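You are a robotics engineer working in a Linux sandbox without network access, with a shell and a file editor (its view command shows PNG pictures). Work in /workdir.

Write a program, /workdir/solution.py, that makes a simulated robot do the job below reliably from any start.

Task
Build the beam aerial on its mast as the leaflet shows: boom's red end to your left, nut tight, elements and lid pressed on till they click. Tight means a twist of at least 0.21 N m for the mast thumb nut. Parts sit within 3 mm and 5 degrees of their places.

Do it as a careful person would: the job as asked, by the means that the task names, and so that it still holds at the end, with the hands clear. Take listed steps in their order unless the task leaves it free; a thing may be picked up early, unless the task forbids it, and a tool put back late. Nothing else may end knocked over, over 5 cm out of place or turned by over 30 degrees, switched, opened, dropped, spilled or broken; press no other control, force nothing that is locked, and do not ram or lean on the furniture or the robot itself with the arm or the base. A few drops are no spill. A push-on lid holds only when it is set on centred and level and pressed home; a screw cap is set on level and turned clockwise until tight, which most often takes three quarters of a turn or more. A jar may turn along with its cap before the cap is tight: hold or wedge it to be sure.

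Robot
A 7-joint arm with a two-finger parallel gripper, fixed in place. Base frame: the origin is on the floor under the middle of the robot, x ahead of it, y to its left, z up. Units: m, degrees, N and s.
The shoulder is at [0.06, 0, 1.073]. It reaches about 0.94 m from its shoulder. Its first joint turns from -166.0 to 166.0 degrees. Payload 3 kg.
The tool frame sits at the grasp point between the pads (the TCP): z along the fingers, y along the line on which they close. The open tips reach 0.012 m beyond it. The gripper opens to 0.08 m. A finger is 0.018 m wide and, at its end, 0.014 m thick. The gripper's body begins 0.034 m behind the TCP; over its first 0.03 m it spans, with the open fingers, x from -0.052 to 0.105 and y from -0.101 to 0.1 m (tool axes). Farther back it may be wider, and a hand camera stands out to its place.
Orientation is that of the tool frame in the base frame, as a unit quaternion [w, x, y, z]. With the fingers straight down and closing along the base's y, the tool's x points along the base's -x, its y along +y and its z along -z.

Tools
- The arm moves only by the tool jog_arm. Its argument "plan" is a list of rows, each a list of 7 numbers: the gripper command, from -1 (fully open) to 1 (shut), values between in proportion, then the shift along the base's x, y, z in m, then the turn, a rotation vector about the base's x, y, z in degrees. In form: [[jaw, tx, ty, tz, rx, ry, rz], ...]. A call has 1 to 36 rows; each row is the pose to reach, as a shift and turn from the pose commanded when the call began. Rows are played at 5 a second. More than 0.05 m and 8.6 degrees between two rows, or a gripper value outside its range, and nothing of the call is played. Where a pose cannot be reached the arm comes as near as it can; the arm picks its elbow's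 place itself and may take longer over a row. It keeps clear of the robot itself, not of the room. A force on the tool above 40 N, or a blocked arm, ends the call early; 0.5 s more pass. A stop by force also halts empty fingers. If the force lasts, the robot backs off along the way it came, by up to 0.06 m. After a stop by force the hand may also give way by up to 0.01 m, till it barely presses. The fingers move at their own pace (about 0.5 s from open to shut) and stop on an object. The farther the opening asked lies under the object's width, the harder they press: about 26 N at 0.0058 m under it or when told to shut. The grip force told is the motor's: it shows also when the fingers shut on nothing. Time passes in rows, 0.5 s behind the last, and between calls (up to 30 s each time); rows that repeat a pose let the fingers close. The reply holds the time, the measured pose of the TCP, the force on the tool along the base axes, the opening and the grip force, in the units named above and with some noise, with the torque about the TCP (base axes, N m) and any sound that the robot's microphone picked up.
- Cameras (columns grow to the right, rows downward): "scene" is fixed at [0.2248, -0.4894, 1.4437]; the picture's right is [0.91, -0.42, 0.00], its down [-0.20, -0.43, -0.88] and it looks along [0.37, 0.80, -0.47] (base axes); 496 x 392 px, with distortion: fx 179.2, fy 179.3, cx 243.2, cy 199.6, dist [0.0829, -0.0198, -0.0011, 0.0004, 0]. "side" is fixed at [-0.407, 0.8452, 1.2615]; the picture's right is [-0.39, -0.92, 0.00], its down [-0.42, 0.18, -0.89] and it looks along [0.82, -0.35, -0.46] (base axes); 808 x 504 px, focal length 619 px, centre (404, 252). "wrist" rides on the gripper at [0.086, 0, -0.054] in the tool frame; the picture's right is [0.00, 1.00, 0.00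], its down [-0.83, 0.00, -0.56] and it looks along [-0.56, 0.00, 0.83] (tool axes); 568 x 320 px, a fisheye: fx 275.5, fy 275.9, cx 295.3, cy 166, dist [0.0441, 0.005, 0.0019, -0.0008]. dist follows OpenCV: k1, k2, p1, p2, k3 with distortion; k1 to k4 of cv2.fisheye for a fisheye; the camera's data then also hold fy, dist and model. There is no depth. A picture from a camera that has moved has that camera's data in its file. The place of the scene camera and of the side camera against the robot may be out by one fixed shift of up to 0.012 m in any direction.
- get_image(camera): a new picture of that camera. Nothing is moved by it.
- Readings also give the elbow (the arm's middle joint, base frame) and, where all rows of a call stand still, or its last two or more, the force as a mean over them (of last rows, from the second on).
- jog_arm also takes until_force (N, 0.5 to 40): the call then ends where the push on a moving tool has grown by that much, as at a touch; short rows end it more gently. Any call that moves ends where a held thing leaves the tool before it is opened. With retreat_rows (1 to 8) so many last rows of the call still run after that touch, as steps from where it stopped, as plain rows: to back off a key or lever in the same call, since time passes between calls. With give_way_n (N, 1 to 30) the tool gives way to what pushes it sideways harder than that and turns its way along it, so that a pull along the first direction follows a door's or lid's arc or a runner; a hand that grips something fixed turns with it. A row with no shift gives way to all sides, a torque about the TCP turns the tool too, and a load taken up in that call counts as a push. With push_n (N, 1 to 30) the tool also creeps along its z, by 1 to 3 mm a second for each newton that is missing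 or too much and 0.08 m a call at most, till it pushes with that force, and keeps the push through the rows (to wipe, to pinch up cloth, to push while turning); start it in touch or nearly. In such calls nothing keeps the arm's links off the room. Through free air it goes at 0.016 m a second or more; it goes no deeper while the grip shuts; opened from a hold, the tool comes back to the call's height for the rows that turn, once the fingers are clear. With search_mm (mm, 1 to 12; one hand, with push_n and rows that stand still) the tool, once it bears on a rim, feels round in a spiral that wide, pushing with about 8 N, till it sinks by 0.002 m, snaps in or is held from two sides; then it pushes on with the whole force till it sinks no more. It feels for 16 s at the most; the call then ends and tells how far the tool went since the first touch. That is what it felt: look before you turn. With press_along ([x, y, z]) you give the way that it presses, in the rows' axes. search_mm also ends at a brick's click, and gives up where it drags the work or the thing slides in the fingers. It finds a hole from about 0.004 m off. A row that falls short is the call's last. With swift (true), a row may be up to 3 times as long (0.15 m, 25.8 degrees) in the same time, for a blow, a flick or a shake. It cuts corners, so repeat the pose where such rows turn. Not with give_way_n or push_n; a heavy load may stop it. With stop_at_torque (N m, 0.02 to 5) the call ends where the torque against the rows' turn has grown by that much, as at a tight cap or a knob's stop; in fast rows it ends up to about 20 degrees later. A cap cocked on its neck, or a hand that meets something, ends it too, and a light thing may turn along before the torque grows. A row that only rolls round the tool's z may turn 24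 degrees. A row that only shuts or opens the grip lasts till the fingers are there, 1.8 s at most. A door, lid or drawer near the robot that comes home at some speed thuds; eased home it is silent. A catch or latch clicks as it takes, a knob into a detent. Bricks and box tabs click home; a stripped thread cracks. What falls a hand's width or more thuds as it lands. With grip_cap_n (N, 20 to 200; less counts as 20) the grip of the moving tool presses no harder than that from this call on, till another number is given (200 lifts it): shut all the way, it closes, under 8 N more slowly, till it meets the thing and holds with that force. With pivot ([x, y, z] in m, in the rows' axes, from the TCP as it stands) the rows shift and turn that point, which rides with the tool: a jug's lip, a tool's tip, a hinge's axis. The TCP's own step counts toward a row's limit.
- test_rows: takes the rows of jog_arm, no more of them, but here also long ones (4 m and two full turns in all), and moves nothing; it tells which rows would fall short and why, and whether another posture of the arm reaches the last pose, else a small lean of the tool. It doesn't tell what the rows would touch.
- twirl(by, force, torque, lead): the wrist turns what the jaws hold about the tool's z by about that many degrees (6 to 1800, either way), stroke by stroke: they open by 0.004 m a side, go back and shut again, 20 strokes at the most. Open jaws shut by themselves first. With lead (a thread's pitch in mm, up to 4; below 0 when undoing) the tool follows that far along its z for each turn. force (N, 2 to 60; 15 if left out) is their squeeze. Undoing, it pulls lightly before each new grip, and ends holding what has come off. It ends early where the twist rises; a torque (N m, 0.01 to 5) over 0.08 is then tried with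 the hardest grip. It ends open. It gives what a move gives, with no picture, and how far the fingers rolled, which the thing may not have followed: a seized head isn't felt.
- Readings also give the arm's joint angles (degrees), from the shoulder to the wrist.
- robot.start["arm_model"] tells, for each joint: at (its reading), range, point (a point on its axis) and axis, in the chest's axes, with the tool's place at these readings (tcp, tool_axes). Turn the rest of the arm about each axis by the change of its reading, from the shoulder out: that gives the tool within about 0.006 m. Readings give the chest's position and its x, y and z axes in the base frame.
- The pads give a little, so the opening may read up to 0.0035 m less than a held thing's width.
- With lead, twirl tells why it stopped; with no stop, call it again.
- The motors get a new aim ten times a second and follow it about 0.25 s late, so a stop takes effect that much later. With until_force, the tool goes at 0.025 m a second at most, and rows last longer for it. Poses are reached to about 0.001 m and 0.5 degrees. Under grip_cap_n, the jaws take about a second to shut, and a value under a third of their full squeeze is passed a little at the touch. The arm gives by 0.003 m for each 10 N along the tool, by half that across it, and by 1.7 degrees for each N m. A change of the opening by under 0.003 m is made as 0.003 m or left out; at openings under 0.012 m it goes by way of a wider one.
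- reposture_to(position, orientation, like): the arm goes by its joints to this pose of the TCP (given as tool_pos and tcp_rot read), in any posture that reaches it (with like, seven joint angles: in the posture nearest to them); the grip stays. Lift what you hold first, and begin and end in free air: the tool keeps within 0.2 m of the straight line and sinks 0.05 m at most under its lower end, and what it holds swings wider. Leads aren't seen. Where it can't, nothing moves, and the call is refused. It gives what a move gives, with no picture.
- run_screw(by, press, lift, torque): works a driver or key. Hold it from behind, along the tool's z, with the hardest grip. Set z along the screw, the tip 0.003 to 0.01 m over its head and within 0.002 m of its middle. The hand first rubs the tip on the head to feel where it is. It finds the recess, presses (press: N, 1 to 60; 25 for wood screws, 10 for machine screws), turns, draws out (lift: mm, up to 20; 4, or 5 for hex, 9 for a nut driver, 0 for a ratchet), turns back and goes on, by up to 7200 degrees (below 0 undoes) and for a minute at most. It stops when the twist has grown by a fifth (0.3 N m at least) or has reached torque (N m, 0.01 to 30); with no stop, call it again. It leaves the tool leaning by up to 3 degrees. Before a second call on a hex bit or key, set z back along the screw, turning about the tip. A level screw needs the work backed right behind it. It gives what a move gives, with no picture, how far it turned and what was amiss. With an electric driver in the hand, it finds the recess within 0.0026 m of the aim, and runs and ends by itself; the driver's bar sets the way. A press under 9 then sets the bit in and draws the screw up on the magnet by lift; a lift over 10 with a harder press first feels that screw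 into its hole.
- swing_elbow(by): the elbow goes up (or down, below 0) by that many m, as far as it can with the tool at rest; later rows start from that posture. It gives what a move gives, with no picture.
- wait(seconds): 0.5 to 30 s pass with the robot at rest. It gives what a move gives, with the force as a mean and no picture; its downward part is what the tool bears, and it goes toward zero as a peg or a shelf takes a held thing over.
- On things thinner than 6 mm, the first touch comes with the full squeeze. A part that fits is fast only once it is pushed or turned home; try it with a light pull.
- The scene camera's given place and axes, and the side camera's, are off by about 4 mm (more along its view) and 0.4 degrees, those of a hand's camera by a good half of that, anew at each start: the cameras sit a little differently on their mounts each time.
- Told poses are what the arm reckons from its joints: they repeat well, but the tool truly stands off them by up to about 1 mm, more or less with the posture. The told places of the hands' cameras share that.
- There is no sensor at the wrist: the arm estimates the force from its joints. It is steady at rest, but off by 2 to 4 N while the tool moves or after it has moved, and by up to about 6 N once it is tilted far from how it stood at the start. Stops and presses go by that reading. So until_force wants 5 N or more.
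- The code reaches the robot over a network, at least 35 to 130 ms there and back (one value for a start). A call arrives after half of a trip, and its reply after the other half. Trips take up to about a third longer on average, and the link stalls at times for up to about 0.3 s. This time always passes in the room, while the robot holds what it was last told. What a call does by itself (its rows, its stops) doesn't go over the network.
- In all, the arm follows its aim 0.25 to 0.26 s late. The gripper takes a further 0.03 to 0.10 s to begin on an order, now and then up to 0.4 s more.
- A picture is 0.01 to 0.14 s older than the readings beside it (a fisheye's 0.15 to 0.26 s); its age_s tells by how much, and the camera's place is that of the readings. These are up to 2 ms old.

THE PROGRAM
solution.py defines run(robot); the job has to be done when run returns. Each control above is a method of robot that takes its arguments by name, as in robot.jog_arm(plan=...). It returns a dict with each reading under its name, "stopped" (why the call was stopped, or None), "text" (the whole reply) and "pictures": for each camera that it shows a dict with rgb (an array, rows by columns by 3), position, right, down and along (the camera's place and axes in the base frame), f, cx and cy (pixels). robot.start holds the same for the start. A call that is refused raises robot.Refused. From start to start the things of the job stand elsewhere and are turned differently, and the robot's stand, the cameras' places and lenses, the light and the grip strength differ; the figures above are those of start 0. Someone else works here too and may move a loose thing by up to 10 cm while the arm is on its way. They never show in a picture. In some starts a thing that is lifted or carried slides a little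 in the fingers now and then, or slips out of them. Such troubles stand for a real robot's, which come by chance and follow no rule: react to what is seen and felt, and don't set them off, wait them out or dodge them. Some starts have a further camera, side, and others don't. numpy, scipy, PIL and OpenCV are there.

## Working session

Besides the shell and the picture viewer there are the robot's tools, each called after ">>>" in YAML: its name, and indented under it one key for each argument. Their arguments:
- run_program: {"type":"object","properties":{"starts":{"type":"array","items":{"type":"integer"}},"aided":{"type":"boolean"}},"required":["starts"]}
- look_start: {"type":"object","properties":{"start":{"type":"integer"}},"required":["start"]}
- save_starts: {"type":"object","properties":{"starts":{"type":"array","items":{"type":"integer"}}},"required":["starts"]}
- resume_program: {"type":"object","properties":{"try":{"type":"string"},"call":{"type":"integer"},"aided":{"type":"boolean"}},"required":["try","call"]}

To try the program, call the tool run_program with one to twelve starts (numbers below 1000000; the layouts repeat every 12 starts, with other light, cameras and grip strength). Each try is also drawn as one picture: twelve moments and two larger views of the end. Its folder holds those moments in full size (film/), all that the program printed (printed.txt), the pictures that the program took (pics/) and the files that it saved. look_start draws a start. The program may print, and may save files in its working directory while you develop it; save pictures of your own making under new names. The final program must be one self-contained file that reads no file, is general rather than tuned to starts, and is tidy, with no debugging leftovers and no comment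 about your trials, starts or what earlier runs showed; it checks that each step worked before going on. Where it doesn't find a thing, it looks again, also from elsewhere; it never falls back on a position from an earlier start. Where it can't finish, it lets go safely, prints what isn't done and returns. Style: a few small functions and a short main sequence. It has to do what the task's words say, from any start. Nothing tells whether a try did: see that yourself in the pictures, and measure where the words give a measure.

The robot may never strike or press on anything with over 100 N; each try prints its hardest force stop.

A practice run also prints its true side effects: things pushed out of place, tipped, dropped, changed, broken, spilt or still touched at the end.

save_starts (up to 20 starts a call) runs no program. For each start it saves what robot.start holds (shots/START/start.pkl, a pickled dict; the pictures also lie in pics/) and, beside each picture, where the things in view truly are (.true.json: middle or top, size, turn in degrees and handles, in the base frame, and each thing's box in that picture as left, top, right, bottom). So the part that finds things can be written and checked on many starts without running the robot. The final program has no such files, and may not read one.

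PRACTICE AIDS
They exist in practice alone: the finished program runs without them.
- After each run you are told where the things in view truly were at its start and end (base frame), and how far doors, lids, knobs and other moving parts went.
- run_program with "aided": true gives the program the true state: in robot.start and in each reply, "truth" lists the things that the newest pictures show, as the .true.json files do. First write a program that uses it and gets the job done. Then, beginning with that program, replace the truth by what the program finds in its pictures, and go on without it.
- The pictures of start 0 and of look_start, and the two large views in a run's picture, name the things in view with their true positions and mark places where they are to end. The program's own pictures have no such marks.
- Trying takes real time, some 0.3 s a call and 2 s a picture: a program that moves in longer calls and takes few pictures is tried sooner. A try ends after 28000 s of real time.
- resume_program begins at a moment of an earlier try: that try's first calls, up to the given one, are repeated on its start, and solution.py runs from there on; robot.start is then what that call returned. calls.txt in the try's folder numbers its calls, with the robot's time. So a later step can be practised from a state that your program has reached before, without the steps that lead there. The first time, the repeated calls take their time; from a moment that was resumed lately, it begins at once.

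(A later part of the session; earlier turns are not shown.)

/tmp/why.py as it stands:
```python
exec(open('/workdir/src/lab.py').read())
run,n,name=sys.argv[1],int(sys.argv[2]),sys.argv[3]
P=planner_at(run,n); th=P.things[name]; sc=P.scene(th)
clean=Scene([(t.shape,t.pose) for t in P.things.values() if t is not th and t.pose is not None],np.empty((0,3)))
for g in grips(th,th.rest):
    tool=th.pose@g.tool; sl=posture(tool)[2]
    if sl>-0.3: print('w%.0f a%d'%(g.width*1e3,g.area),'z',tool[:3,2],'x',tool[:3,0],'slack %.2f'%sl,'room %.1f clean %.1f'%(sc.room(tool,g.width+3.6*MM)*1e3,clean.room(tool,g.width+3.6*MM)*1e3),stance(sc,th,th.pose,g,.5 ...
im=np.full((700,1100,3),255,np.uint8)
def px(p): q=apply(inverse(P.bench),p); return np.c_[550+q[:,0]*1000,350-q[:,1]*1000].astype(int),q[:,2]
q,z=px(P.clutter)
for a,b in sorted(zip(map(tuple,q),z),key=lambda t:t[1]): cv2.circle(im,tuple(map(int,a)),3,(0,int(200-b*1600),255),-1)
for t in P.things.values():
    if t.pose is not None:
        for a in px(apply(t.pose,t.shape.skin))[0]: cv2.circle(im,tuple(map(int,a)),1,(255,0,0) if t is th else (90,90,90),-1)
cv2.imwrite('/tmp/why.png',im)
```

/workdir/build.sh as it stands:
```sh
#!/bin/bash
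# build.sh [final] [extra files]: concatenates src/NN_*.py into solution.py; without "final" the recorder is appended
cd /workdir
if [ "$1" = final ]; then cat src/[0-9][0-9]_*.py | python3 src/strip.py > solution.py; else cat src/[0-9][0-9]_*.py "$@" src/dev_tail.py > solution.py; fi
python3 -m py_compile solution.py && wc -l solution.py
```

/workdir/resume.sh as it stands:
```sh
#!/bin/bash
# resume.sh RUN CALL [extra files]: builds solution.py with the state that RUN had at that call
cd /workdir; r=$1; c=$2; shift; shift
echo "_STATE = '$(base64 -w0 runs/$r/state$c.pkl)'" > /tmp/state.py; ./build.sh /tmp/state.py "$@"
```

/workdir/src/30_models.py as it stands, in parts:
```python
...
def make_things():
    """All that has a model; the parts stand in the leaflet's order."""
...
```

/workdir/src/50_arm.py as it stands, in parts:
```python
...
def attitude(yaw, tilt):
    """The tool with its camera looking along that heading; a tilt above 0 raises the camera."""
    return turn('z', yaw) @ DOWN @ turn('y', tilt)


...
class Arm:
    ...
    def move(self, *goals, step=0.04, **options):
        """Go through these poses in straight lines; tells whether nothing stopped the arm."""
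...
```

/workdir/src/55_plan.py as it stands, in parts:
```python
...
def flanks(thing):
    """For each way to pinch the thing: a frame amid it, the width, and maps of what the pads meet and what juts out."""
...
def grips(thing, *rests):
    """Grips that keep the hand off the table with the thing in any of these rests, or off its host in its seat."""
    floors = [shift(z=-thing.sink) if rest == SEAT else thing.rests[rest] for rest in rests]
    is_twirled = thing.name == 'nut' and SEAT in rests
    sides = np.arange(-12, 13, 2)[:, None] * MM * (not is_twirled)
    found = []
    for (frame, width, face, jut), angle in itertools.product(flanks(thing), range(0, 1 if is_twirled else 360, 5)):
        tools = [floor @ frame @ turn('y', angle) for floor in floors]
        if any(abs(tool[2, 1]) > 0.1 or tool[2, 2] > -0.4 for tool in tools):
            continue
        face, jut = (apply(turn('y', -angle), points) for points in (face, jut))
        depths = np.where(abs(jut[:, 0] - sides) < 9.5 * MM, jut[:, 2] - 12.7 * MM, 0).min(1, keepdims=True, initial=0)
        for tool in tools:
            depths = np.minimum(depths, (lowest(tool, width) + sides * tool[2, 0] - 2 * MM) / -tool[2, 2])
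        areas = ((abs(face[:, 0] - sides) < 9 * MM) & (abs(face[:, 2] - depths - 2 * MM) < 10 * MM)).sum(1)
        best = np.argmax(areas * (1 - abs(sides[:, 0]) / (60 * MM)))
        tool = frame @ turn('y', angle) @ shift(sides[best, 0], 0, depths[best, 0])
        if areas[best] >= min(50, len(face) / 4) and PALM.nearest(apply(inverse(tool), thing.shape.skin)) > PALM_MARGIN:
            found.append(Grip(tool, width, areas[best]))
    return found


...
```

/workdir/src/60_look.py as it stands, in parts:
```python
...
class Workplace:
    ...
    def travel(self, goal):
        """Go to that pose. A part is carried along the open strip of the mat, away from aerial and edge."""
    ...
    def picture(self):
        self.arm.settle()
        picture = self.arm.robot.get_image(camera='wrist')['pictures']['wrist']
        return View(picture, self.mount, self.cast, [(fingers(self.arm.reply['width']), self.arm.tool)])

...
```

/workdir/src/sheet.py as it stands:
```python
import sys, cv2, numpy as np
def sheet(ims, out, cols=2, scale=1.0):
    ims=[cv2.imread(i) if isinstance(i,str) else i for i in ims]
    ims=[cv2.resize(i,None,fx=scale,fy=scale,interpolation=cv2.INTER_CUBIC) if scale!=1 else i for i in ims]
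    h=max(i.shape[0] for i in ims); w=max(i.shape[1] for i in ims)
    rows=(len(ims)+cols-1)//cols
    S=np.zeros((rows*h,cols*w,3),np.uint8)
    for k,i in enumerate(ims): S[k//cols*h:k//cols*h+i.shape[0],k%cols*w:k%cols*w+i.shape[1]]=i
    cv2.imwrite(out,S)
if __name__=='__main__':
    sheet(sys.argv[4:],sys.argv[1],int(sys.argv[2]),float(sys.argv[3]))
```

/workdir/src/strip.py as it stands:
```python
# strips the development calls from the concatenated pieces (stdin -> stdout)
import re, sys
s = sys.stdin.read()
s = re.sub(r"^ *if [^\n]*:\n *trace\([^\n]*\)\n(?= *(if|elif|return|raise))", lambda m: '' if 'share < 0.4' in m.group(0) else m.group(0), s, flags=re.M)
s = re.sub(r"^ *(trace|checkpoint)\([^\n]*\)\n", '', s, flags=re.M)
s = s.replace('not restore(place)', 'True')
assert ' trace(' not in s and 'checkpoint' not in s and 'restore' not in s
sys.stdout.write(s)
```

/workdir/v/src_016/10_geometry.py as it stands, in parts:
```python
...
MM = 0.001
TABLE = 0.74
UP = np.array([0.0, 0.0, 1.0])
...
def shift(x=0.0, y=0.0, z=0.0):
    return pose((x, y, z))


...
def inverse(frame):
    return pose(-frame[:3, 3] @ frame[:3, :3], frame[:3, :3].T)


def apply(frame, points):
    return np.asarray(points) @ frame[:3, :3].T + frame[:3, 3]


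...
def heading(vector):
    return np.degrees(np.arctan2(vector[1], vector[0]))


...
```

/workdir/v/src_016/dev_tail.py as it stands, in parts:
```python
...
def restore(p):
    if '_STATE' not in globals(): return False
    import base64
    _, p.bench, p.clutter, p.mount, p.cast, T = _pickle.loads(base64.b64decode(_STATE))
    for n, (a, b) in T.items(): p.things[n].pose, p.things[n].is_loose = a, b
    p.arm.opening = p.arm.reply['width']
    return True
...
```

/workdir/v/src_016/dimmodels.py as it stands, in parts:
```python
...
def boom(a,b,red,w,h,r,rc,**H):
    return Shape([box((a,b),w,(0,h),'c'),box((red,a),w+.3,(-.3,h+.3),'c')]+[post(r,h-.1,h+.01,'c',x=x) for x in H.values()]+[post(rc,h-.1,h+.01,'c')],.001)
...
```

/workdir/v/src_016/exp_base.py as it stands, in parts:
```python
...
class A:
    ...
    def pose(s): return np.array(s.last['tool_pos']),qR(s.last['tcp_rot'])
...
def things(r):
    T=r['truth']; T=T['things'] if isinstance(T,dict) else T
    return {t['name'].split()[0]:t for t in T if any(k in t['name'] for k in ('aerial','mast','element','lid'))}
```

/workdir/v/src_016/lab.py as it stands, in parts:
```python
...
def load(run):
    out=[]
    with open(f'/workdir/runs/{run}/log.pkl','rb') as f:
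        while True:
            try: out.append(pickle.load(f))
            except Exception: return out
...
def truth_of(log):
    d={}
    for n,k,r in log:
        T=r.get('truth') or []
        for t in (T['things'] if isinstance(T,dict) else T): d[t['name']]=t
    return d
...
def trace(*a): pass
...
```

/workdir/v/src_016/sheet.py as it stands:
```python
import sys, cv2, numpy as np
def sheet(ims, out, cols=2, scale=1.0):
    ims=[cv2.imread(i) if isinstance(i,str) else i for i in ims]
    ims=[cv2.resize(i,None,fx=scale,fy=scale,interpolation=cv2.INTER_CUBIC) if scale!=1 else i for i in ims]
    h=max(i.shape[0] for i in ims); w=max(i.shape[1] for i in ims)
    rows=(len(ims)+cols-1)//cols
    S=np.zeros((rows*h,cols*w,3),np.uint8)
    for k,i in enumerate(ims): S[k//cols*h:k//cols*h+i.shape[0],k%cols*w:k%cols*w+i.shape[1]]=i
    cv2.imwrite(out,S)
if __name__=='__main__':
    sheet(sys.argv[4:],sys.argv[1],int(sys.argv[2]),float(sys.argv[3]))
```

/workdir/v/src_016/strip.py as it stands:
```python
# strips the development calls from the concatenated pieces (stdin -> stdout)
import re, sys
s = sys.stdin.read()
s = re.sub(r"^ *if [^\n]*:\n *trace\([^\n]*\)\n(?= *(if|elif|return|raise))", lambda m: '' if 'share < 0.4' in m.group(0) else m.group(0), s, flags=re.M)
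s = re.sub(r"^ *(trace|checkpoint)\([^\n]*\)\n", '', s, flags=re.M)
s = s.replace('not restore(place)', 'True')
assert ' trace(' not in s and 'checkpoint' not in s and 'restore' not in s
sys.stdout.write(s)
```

```bash
cd /workdir && export OMP_NUM_THREADS=1 OPENBLAS_NUM_THREADS=1; grep -E " move |TROUBLE" runs/017_start14/trace.txt | cut -c1-90 | sed -n '12,26p'; grep -c " move " runs/017_start14/trace.txt; grep -E " move " runs/017_start14/trace.txt | awk '{print $4}' | sort | uniq -c | tr '\n' ' '; n=$(grep -E " move " runs/017_start14/trace.txt | sed -n '22p' | cut -d' ' -f1); echo $n; python3 /tmp/why.py 017_start14 $n green | cut -c1-130 | awk 'NR%6==0'; cat runs/017_start*/trace.txt | awk '$3=="route" && ($6+0<0 || $7+0<8)' | sort -k7 -n | head
```

```text
229 571 TROUBLE the green part has been moved
255 612 move orange rest 1 lean 55 -35 w25 a59 open 39 39 cost 0.0 1.1
265 640 TROUBLE the part slipped out of the fingers
291 680 move orange rest 2 lean -35 55 w25 a104 open 39 39 cost 0.4 0.0
309 713 move orange rest 1 lean -30 60 w25 a62 open 39 39 cost 0.5 0.0
327 742 move orange MOUNT 0 lean 0 0 w20 a198 open 34 23 cost 0.0 1.9
347 779 move yellow MOUNT 0 lean 0 0 w20 a198 open 34 23 cost 0.0 1.9
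367 810 move lid rest 0 lean 10 10 w38 a161 open 52 52 cost 0.0 0.0
386 841 move lid rest 0 lean 0 0 w32 a180 open 46 46 cost 0.0 0.0
404 867 move lid rest 0 lean 0 0 w32 a180 open 46 46 cost 0.0 0.0
422 890 move lid rest 0 lean 0 0 w32 a180 open 46 46 cost 0.0 0.0
440 914 move lid rest 0 lean 0 0 w32 a180 open 46 46 cost 0.0 0.0
458 937 move lid rest 0 lean 0 0 w32 a180 open 46 46 cost 0.0 0.0
476 961 move lid rest 0 lean 0 0 w32 a180 open 46 46 cost 0.0 0.0
494 984 move lid rest 0 lean 0 0 w32 a180 open 46 46 cost 0.0 0.0
187
      1 black       1 boom       1 green     171 lid       1 nut       6 orange       3 red       1 white       2 yellow 458
w25 a236 z [-0.154  0.08  -0.985] x [ 0.873 -0.455 -0.174] slack 1.25 room -31.7 clean -31.7 False
w25 a249 z [ 0.303 -0.158 -0.94 ] x [ 0.833 -0.434  0.342] slack 0.60 room -19.3 clean -19.3 False
w25 a255 z [ 0.154 -0.08  -0.985] x [-0.873  0.455 -0.174] slack -0.13 room -26.1 clean -26.1 False
w25 a184 z [-0.303  0.158 -0.94 ] x [-0.833  0.434  0.342] slack 1.31 room -28.5 clean -28.5 False
w25 a232 z [-0.679  0.354 -0.643] x [-0.57   0.297  0.766] slack 1.06 room -35.0 clean -35.0 False
w24 a71 z [ 0.04   0.077 -0.996] x [0.46  0.883 0.087] slack 1.51 room -26.5 clean -26.5 False
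w24 a67 z [ 0.265  0.509 -0.819] x [0.379 0.726 0.574] slack -0.03 room -5.2 clean -5.2 False
w24 a70 z [ 0.08   0.154 -0.985] x [-0.455 -0.873 -0.174] slack 1.84 room -25.6 clean -25.6 False
33 69 route 42 0.10 -0.12 17.0mm
```

View /tmp/why.png

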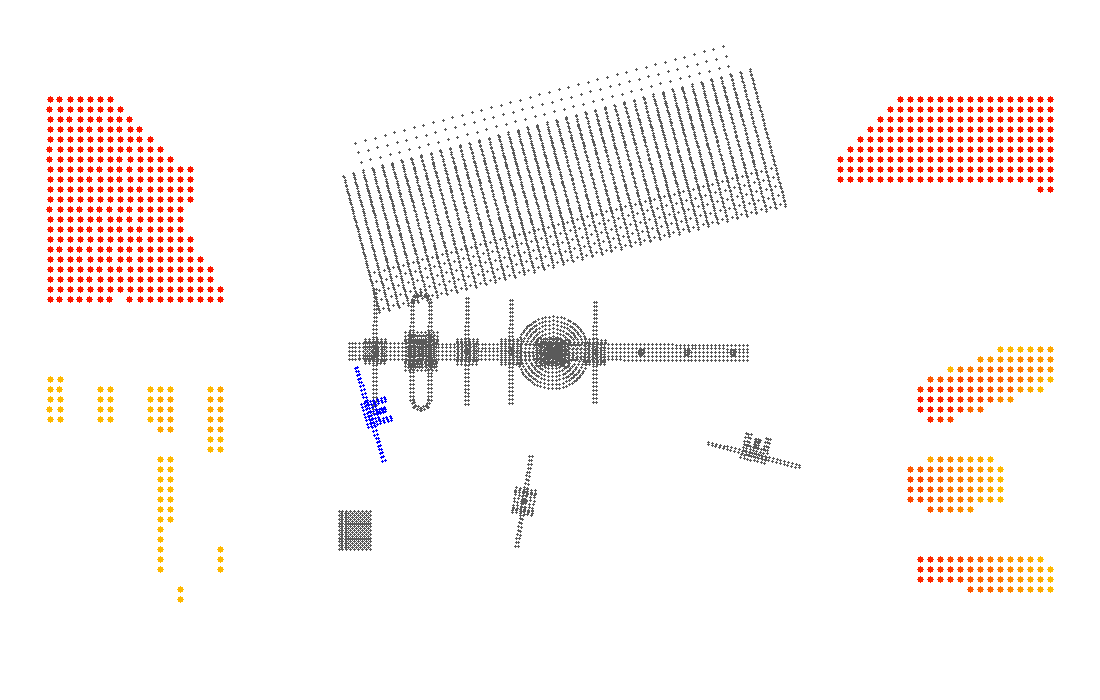

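```bash
cd /workdir && export OMP_NUM_THREADS=1 OPENBLAS_NUM_THREADS=1; for r in runs/01[2-7]_start*; do [ -f $r/trace.txt ] && awk -v r=$r '$3=="move"{m=$4" "$5" "$6" "$10" "$11; k++} $3=="TROUBLE" && /slipped|shifted/{print substr(r,6),k,m,$6,$7,$8}' $r/trace.txt; done; cat runs/017_start*/trace.txt | awk '$3=="search" && !/snap/ && $4!="boom" && $4!="nut"' | cut -c1-110; cat runs/017_start*/trace.txt | awk '$3=="twirl" && $4>0.2{print $4,$5,$9}' | sort | uniq -c;  cat runs/017_start*/trace.txt | awk '$3=="refit" && $5+0<0.42' | cut -c1-100 | head -20; ls runs/017_start14 | wc -l; du -sh runs | cut -f1; df -h . | tail -1
```

```text
015_start5 2 orange rest 1 w25 a62 slipped out of
016_start0 10 orange rest 1 w25 a59 slipped out of
016_start0 14 orange MOUNT 0 w20 a189 slipped out of
016_start3 9 green rest 0 w20 a249 slipped out of
016_start4 2 lid rest 0 w38 a129 slipped out of
016_start5 14 orange MOUNT 0 w20 a198 slipped out of
016_start8 3 nut MOUNT 0 w27 a88 part has shifted
016_start8 13 orange rest 1 w25 a184 slipped out of
016_start8 19 blue rest 1 w24 a71 slipped out of
017_start10 7 white rest 1 w25 a72 slipped out of
017_start14 12 orange rest 1 w25 a59 slipped out of
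017_start14 74 lid rest 0 w32 a180 slipped out of
017_start14 97 lid rest 0 w32 a180 slipped out of
017_start14 110 lid rest 0 w32 a180 slipped out of
017_start14 166 lid rest 0 w32 a180 part has shifted
017_start14 187 lid rest 0 w32 a180 slipped out of
017_start23 19 lid MOUNT 0 w38 a160 slipped out of
017_start6 14 green MOUNT 0 w20 a198 slipped out of
017_start6 21 purple MOUNT 0 w20 a198 slipped out of
      1 0.26 1.00 the
      1 0.26 11.00 the
      1 0.26 48.00 the
      2 0.30 11.00 the
      2 0.30 2.00 the
      1 0.30 32.00 the
      1 0.30 60.00 2.8][0.
      1 0.30 60.00 3.4][0.
      1 0.30 60.00 4.7][0.
299 699 refit orange 0.34 47.60 [ 1.8 -1.9 -0. ][ 0.   0.  -2.5]
3114 4370 refit lid 0.07 54.40 [-0.  -0.2 -0.3][ 0.7  0.  -0. ]
37 80 refit lid 0.37 77.40 [-0.7 -1.   0.5][ 1.  -0.2 -0. ]
195
2.5G
/dev/vda        252G  4.0G   78G   5% /
```

```bash
cd /workdir && export OMP_NUM_THREADS=1 OPENBLAS_NUM_THREADS=1; rm -f runs/017_start14/log.pkl.bak; cat > /tmp/tw.py <<'E'
exec(open('/workdir/src/lab.py').read())
def load_until(run,nmax):
    out=[]
    with open(f'/workdir/runs/{run}/log.pkl','rb') as f:
        while len(out)<nmax:
            try: out.append(pickle.load(f))
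            except Exception: break
    return out
for run in sys.argv[1:]:
    tr=[l.split() for l in open(f'/workdir/runs/{run}/trace.txt')]; n=max(int(w[0]) for w in tr if w[2]=='twirl')
    L=load_until(run,n+8); s=''
    for i,(nm,k,r) in enumerate(L):
        if nm=='twirl' and i>n-6 and (k['torque']>.2 or r['stopped']):
            t=truth_of([L[i]]).get('mast thumb nut',{}); s+=f" | {k['torque']} rolled {r['fingers rolled']:.0f} {'STOP' if r['stopped'] else '-'} yaw {t.get('yaw')}"
    print(run,'F',[w[5] for w in tr if w[2]=='grip'][0],s)
E
python3 /tmp/tw.py 016_start{0,3,4,5,7,8} 017_start{6,9,10,20,16,14,23,13}; python3 - <<'E'
exec(open('/workdir/src/lab.py').read())
L=load('016_start4')
print([r['text'] for n,k,r in L if n=='twirl'][-1][:1100])
E
```

```text
016_start0 F 26.30  | 0.12 rolled 209 STOP yaw -15.0 | 0.3 rolled 60 - yaw -29.0 | 0.26 rolled 17 STOP yaw -31.0
016_start3 F 41.00  | 0.12 rolled 184 STOP yaw -43.0 | 0.3 rolled 12 STOP yaw -63.0
016_start4 F 23.70  | 0.12 rolled 22 STOP yaw 128.0 | 0.3 rolled 2 STOP yaw 114.0
016_start5 F 26.30  | 0.12 rolled 12 STOP yaw -114.0 | 0.3 rolled 17 STOP yaw -133.0
016_start7 F 34.40  | 0.12 rolled 261 STOP yaw 163.0 | 0.3 rolled 42 STOP yaw 149.0
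016_start8 F 40.30  | 0.12 rolled 184 STOP yaw 164.0 | 0.3 rolled 2 STOP yaw 144.0
017_start6 F 38.10  | 0.12 rolled 261 STOP yaw -93.0 | 0.3 rolled 32 STOP yaw -105.0
017_start9 F 30.00  | 0.12 rolled 209 STOP yaw -178.0 | 0.3 rolled 60 - yaw 172.0 | 0.26 rolled 48 STOP yaw 171.0
017_start10 F 30.20  | 0.12 rolled 184 STOP yaw 83.0 | 0.3 rolled 2 STOP yaw 65.0
017_start20 F 22.90  | 0.12 rolled 12 STOP yaw 162.0 | 0.3 rolled 11 STOP yaw 143.0
017_start16 F 34.80  | 0.12 rolled 184 STOP yaw -48.0 | 0.3 rolled 2 STOP yaw -64.0
017_start14 F 23.90  | 0.12 rolled 18 STOP yaw -32.0 | 0.3 rolled 11 STOP yaw -51.0
017_start23 F 40.90  | 0.12 rolled 136 STOP yaw 142.0 | 0.3 rolled 60 - yaw 125.0 | 0.26 rolled 1 STOP yaw 123.0
017_start13 F 26.70  | 0.12 rolled 28 STOP yaw 91.0 | 0.3 rolled 60 - yaw 83.0 | 0.26 rolled 11 STOP yaw 80.0
t: 427.3
tool_pos: [0.4277, 0.6116, 0.8348]
tcp_rot: [-0.001, -0.616, 0.787, 0.001]
wrist_force: [-0.6, 0.2, 0.5]
mean force: [-0.57, 0.14, 0.52]
wrist_torque: [-0.08, -0.05, -0.06]
width: 0.0412
finger_force: 0.0
joint angles: [44.6, 47.4, 18.0, 85.4, -17.0, 49.9, -8.0]
elbow: [0.2461, 0.2191, 1.2291]
chest position: [-0.0002, 0.0001, 1.0729]
chest axes: [[1.0, 0.0, 0.0], [0.0, 1.0, 0.0], [0.0, 0.0, 1.0]]
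fingers rolled: 2.0
strokes: 2
stopped: the twist at the wrist rose to the torque asked for
```

```bash
cd /workdir && export OMP_NUM_THREADS=1 OPENBLAS_NUM_THREADS=1; cat > /tmp/g2.py <<'E'
s=open('/workdir/src/55_plan.py').read()
exec(open('/workdir/src/lab.py').read())
exec(s.replace("if areas[best] >= min(50, len(face) / 4) and","if areas[best] >= 1 and"))
T=make_things(); t=T['nut']
print([len(f[2]) for f in flanks(t)])
for a,b in ((1,0),(2,1)):
    for g in grips(t,a,b):
        A,B=t.rests[a]@g.tool,t.rests[b]@g.tool
        print(a,b,g.area,round(g.width*1e3),np.degrees(np.arcsin([A[2,0],B[2,0]])).round(),(apply(inverse(g.tool),np.array([0,0,.0087]))*1e3).round(1))
E
python3 /tmp/g2.py
```

```text
[80, 80, 80, 80, 80, 80, 80, 80, 80, 80, 80, 80, 192, 192]
1 0 4 27 [ 55. -35.] [-1.1  0.  16.6]
1 0 8 27 [ 60. -30.] [-8.9  0.  14.6]
1 0 14 27 [-35.  55.] [-6.5  0.  14.6]
2 1 2 27 [ 55. -35.] [-9.5  0.  16.7]
```

```bash
cd /workdir && cat > /tmp/x_shove.py <<'E'


def build(place):
    restore(place); arm=place.arm; boom=place.things['boom']
    def show(tag):
        T=arm.reply['truth']; T=T['things'] if isinstance(T,dict) else T
        print(tag,[(t['centre'],t['yaw'],t['tilt']) for t in T if 'boom' in t['name']],arm.stopped and arm.stopped[:40],arm.reply['wrist_force'])
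    arm.opening=0.06
    for side,tip in ((1,11),(-1,8),(1,12.5)):
        c=apply(boom.pose,boom.shape.middle); y=np.cross(UP,boom.pose[:3,0])
        tool=pose((c[0],c[1],TABLE+(tip+12)*MM))@attitude(heading(boom.pose[:3,0]),0)
        place.travel(shift(z=.045)@tool); arm.move(tool,tool,step=.005,until_force=8)
        arm.move(pose(side*y*(0.0224+0.012))@tool,step=.003,until_force=12); show('half')
        arm.move(pose(side*y*(0.0224+0.02))@tool,step=.003,until_force=12); arm.move(shift(z=.045)@arm.tool); show('after'); place.picture()
        T=arm.reply['truth']; T=T['things'] if isinstance(T,dict) else T
        c2=np.array([t['centre'] for t in T if 'boom' in t['name']][0]); boom.pose=pose((c2-c)*(1,1,0))@boom.pose
E
./resume.sh 017_start13 24 /tmp/x_shove.py; ls runs/017_start13/state* | head -2
```

```text
1389 solution.py
runs/017_start13/state108.pkl
runs/017_start13/state126.pkl
```

>>> resume_program:
  try: "017_start13"
  call: 24
  aided: true

```text
start 13: the program ran to its end; ended at 74 s after 23 calls; force stops 0; side effects: none; picture: runs/018_start13/film.png
truly, at the start (base frame, m): aerial boom middle [0.209, 0.469, 0.747], turned -47.0 degrees; mast thumb nut middle [0.511, 0.579, 0.747], turned -6.0 degrees; white reflector element middle [0.356, 0.478, 0.753], turned -56.0 degrees; black dipole element middle [0.251, 0.639, 0.757], turned -35.0 degrees; red director element middle [0.454, 0.343, 0.75], turned -169.0 degrees; orange director element middle [0.208, 0.738, 0.75], turned 50.0 degrees; yellow director element middle [0.346, 0.577, 0.753], turned -42.0 degrees; green director element middle [0.143, 0.653, 0.753], turned -35.0 degrees; blue director element middle [0.415, 0.43, 0.75], turned -38.0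 degrees; purple director element middle [0.272, 0.581, 0.753], turned -46.0 degrees; dipole lid middle [0.314, 0.805, 0.746], turned -123.0 degrees; blue test lead middle [0.013, 0.777, 0.743]
truly, at the end (base frame, m): aerial boom middle [0.222, 0.482, 0.747], turned -47.0 degrees; mast thumb nut middle [0.511, 0.579, 0.747], turned -6.0 degrees; white reflector element middle [0.356, 0.478, 0.753], turned -56.0 degrees; black dipole element middle [0.251, 0.639, 0.757], turned -35.0 degrees; red director element middle [0.454, 0.343, 0.75], turned -169.0 degrees; orange director element middle [0.208, 0.738, 0.75], turned 50.0 degrees; yellow director element middle [0.346, 0.577, 0.753], turned -42.0 degrees; green director element middle [0.143, 0.653, 0.753], turned -35.0 degrees; blue director element middle [0.415, 0.43, 0.75], turned -38.0 degrees; purple director element middle [0.272, 0.581, 0.753], turned -46.0 degrees; dipole lid middle [0.314, 0.805, 0.746], turned -123.0 degrees; blue test lead middle [0.013, 0.777, 0.743]; blue test plug middle [0.116, 0.843, 0.746], turned -45.0 degrees; swab tube middle [0.509, 0.226, 0.783], turned -35.0 degrees; flux jar middle [0.569, 0.286, 0.764], turned -35.0 degrees; beam aerial leaflet middle [0.563, 0.769, 0.873], turned -43.0 degrees
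half [([0.217, 0.476, 0.747], -47.0, 0)] None [1.5, -0.4, 0.3]
after [([0.222, 0.482, 0.747], -47.0, 0)] None [2.1, 0.2, 0.1]
half [([0.214, 0.474, 0.747], -47.0, 0)] None [1.6, 1.3, 1.5]
after [([0.208, 0.468, 0.747], -47.0, 0)] None [1.3, 0.9, -0.3]
half [([0.218, 0.477, 0.747], -47.0, 0)] None [0.6, 0.4, 1.1]
after [([0.222, 0.482, 0.747], -47.0, 0)] None [0.5, 0.1, 0.9]
Not mounted: boom, nut, white, black, red, orange, yellow, green, blue, purple, lid
```

```bash
cd /workdir && ls && cat build.sh && wc -l src/*.py
```

```text
__pycache__
build.sh
pics
resume.sh
runs
shots
solution.py
src
start0
v
#!/bin/bash
# build.sh [final] [extra files]: concatenates src/NN_*.py into solution.py; without "final" the recorder is appended
cd /workdir
if [ "$1" = final ]; then cat src/[0-9][0-9]_*.py | python3 src/strip.py > solution.py; else cat src/[0-9][0-9]_*.py "$@" src/dev_tail.py > solution.py; fi
python3 -m py_compile solution.py && wc -l solution.py
  215 src/10_geometry.py
  119 src/20_pictures.py
  122 src/30_models.py
  104 src/40_fit.py
  100 src/45_find.py
   94 src/50_arm.py
  130 src/55_plan.py
  120 src/57_moves.py
  154 src/60_look.py
  175 src/70_job.py
   39 src/dev_tail.py
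   17 src/dimmodels.py
   54 src/dims2.py
   34 src/exp_base.py
   86 src/fitdims.py
   38 src/geo.py
   55 src/lab.py
   23 src/replay.py
   11 src/sheet.py
    8 src/strip.py
   18 src/x_survey.py
 1716 total
```

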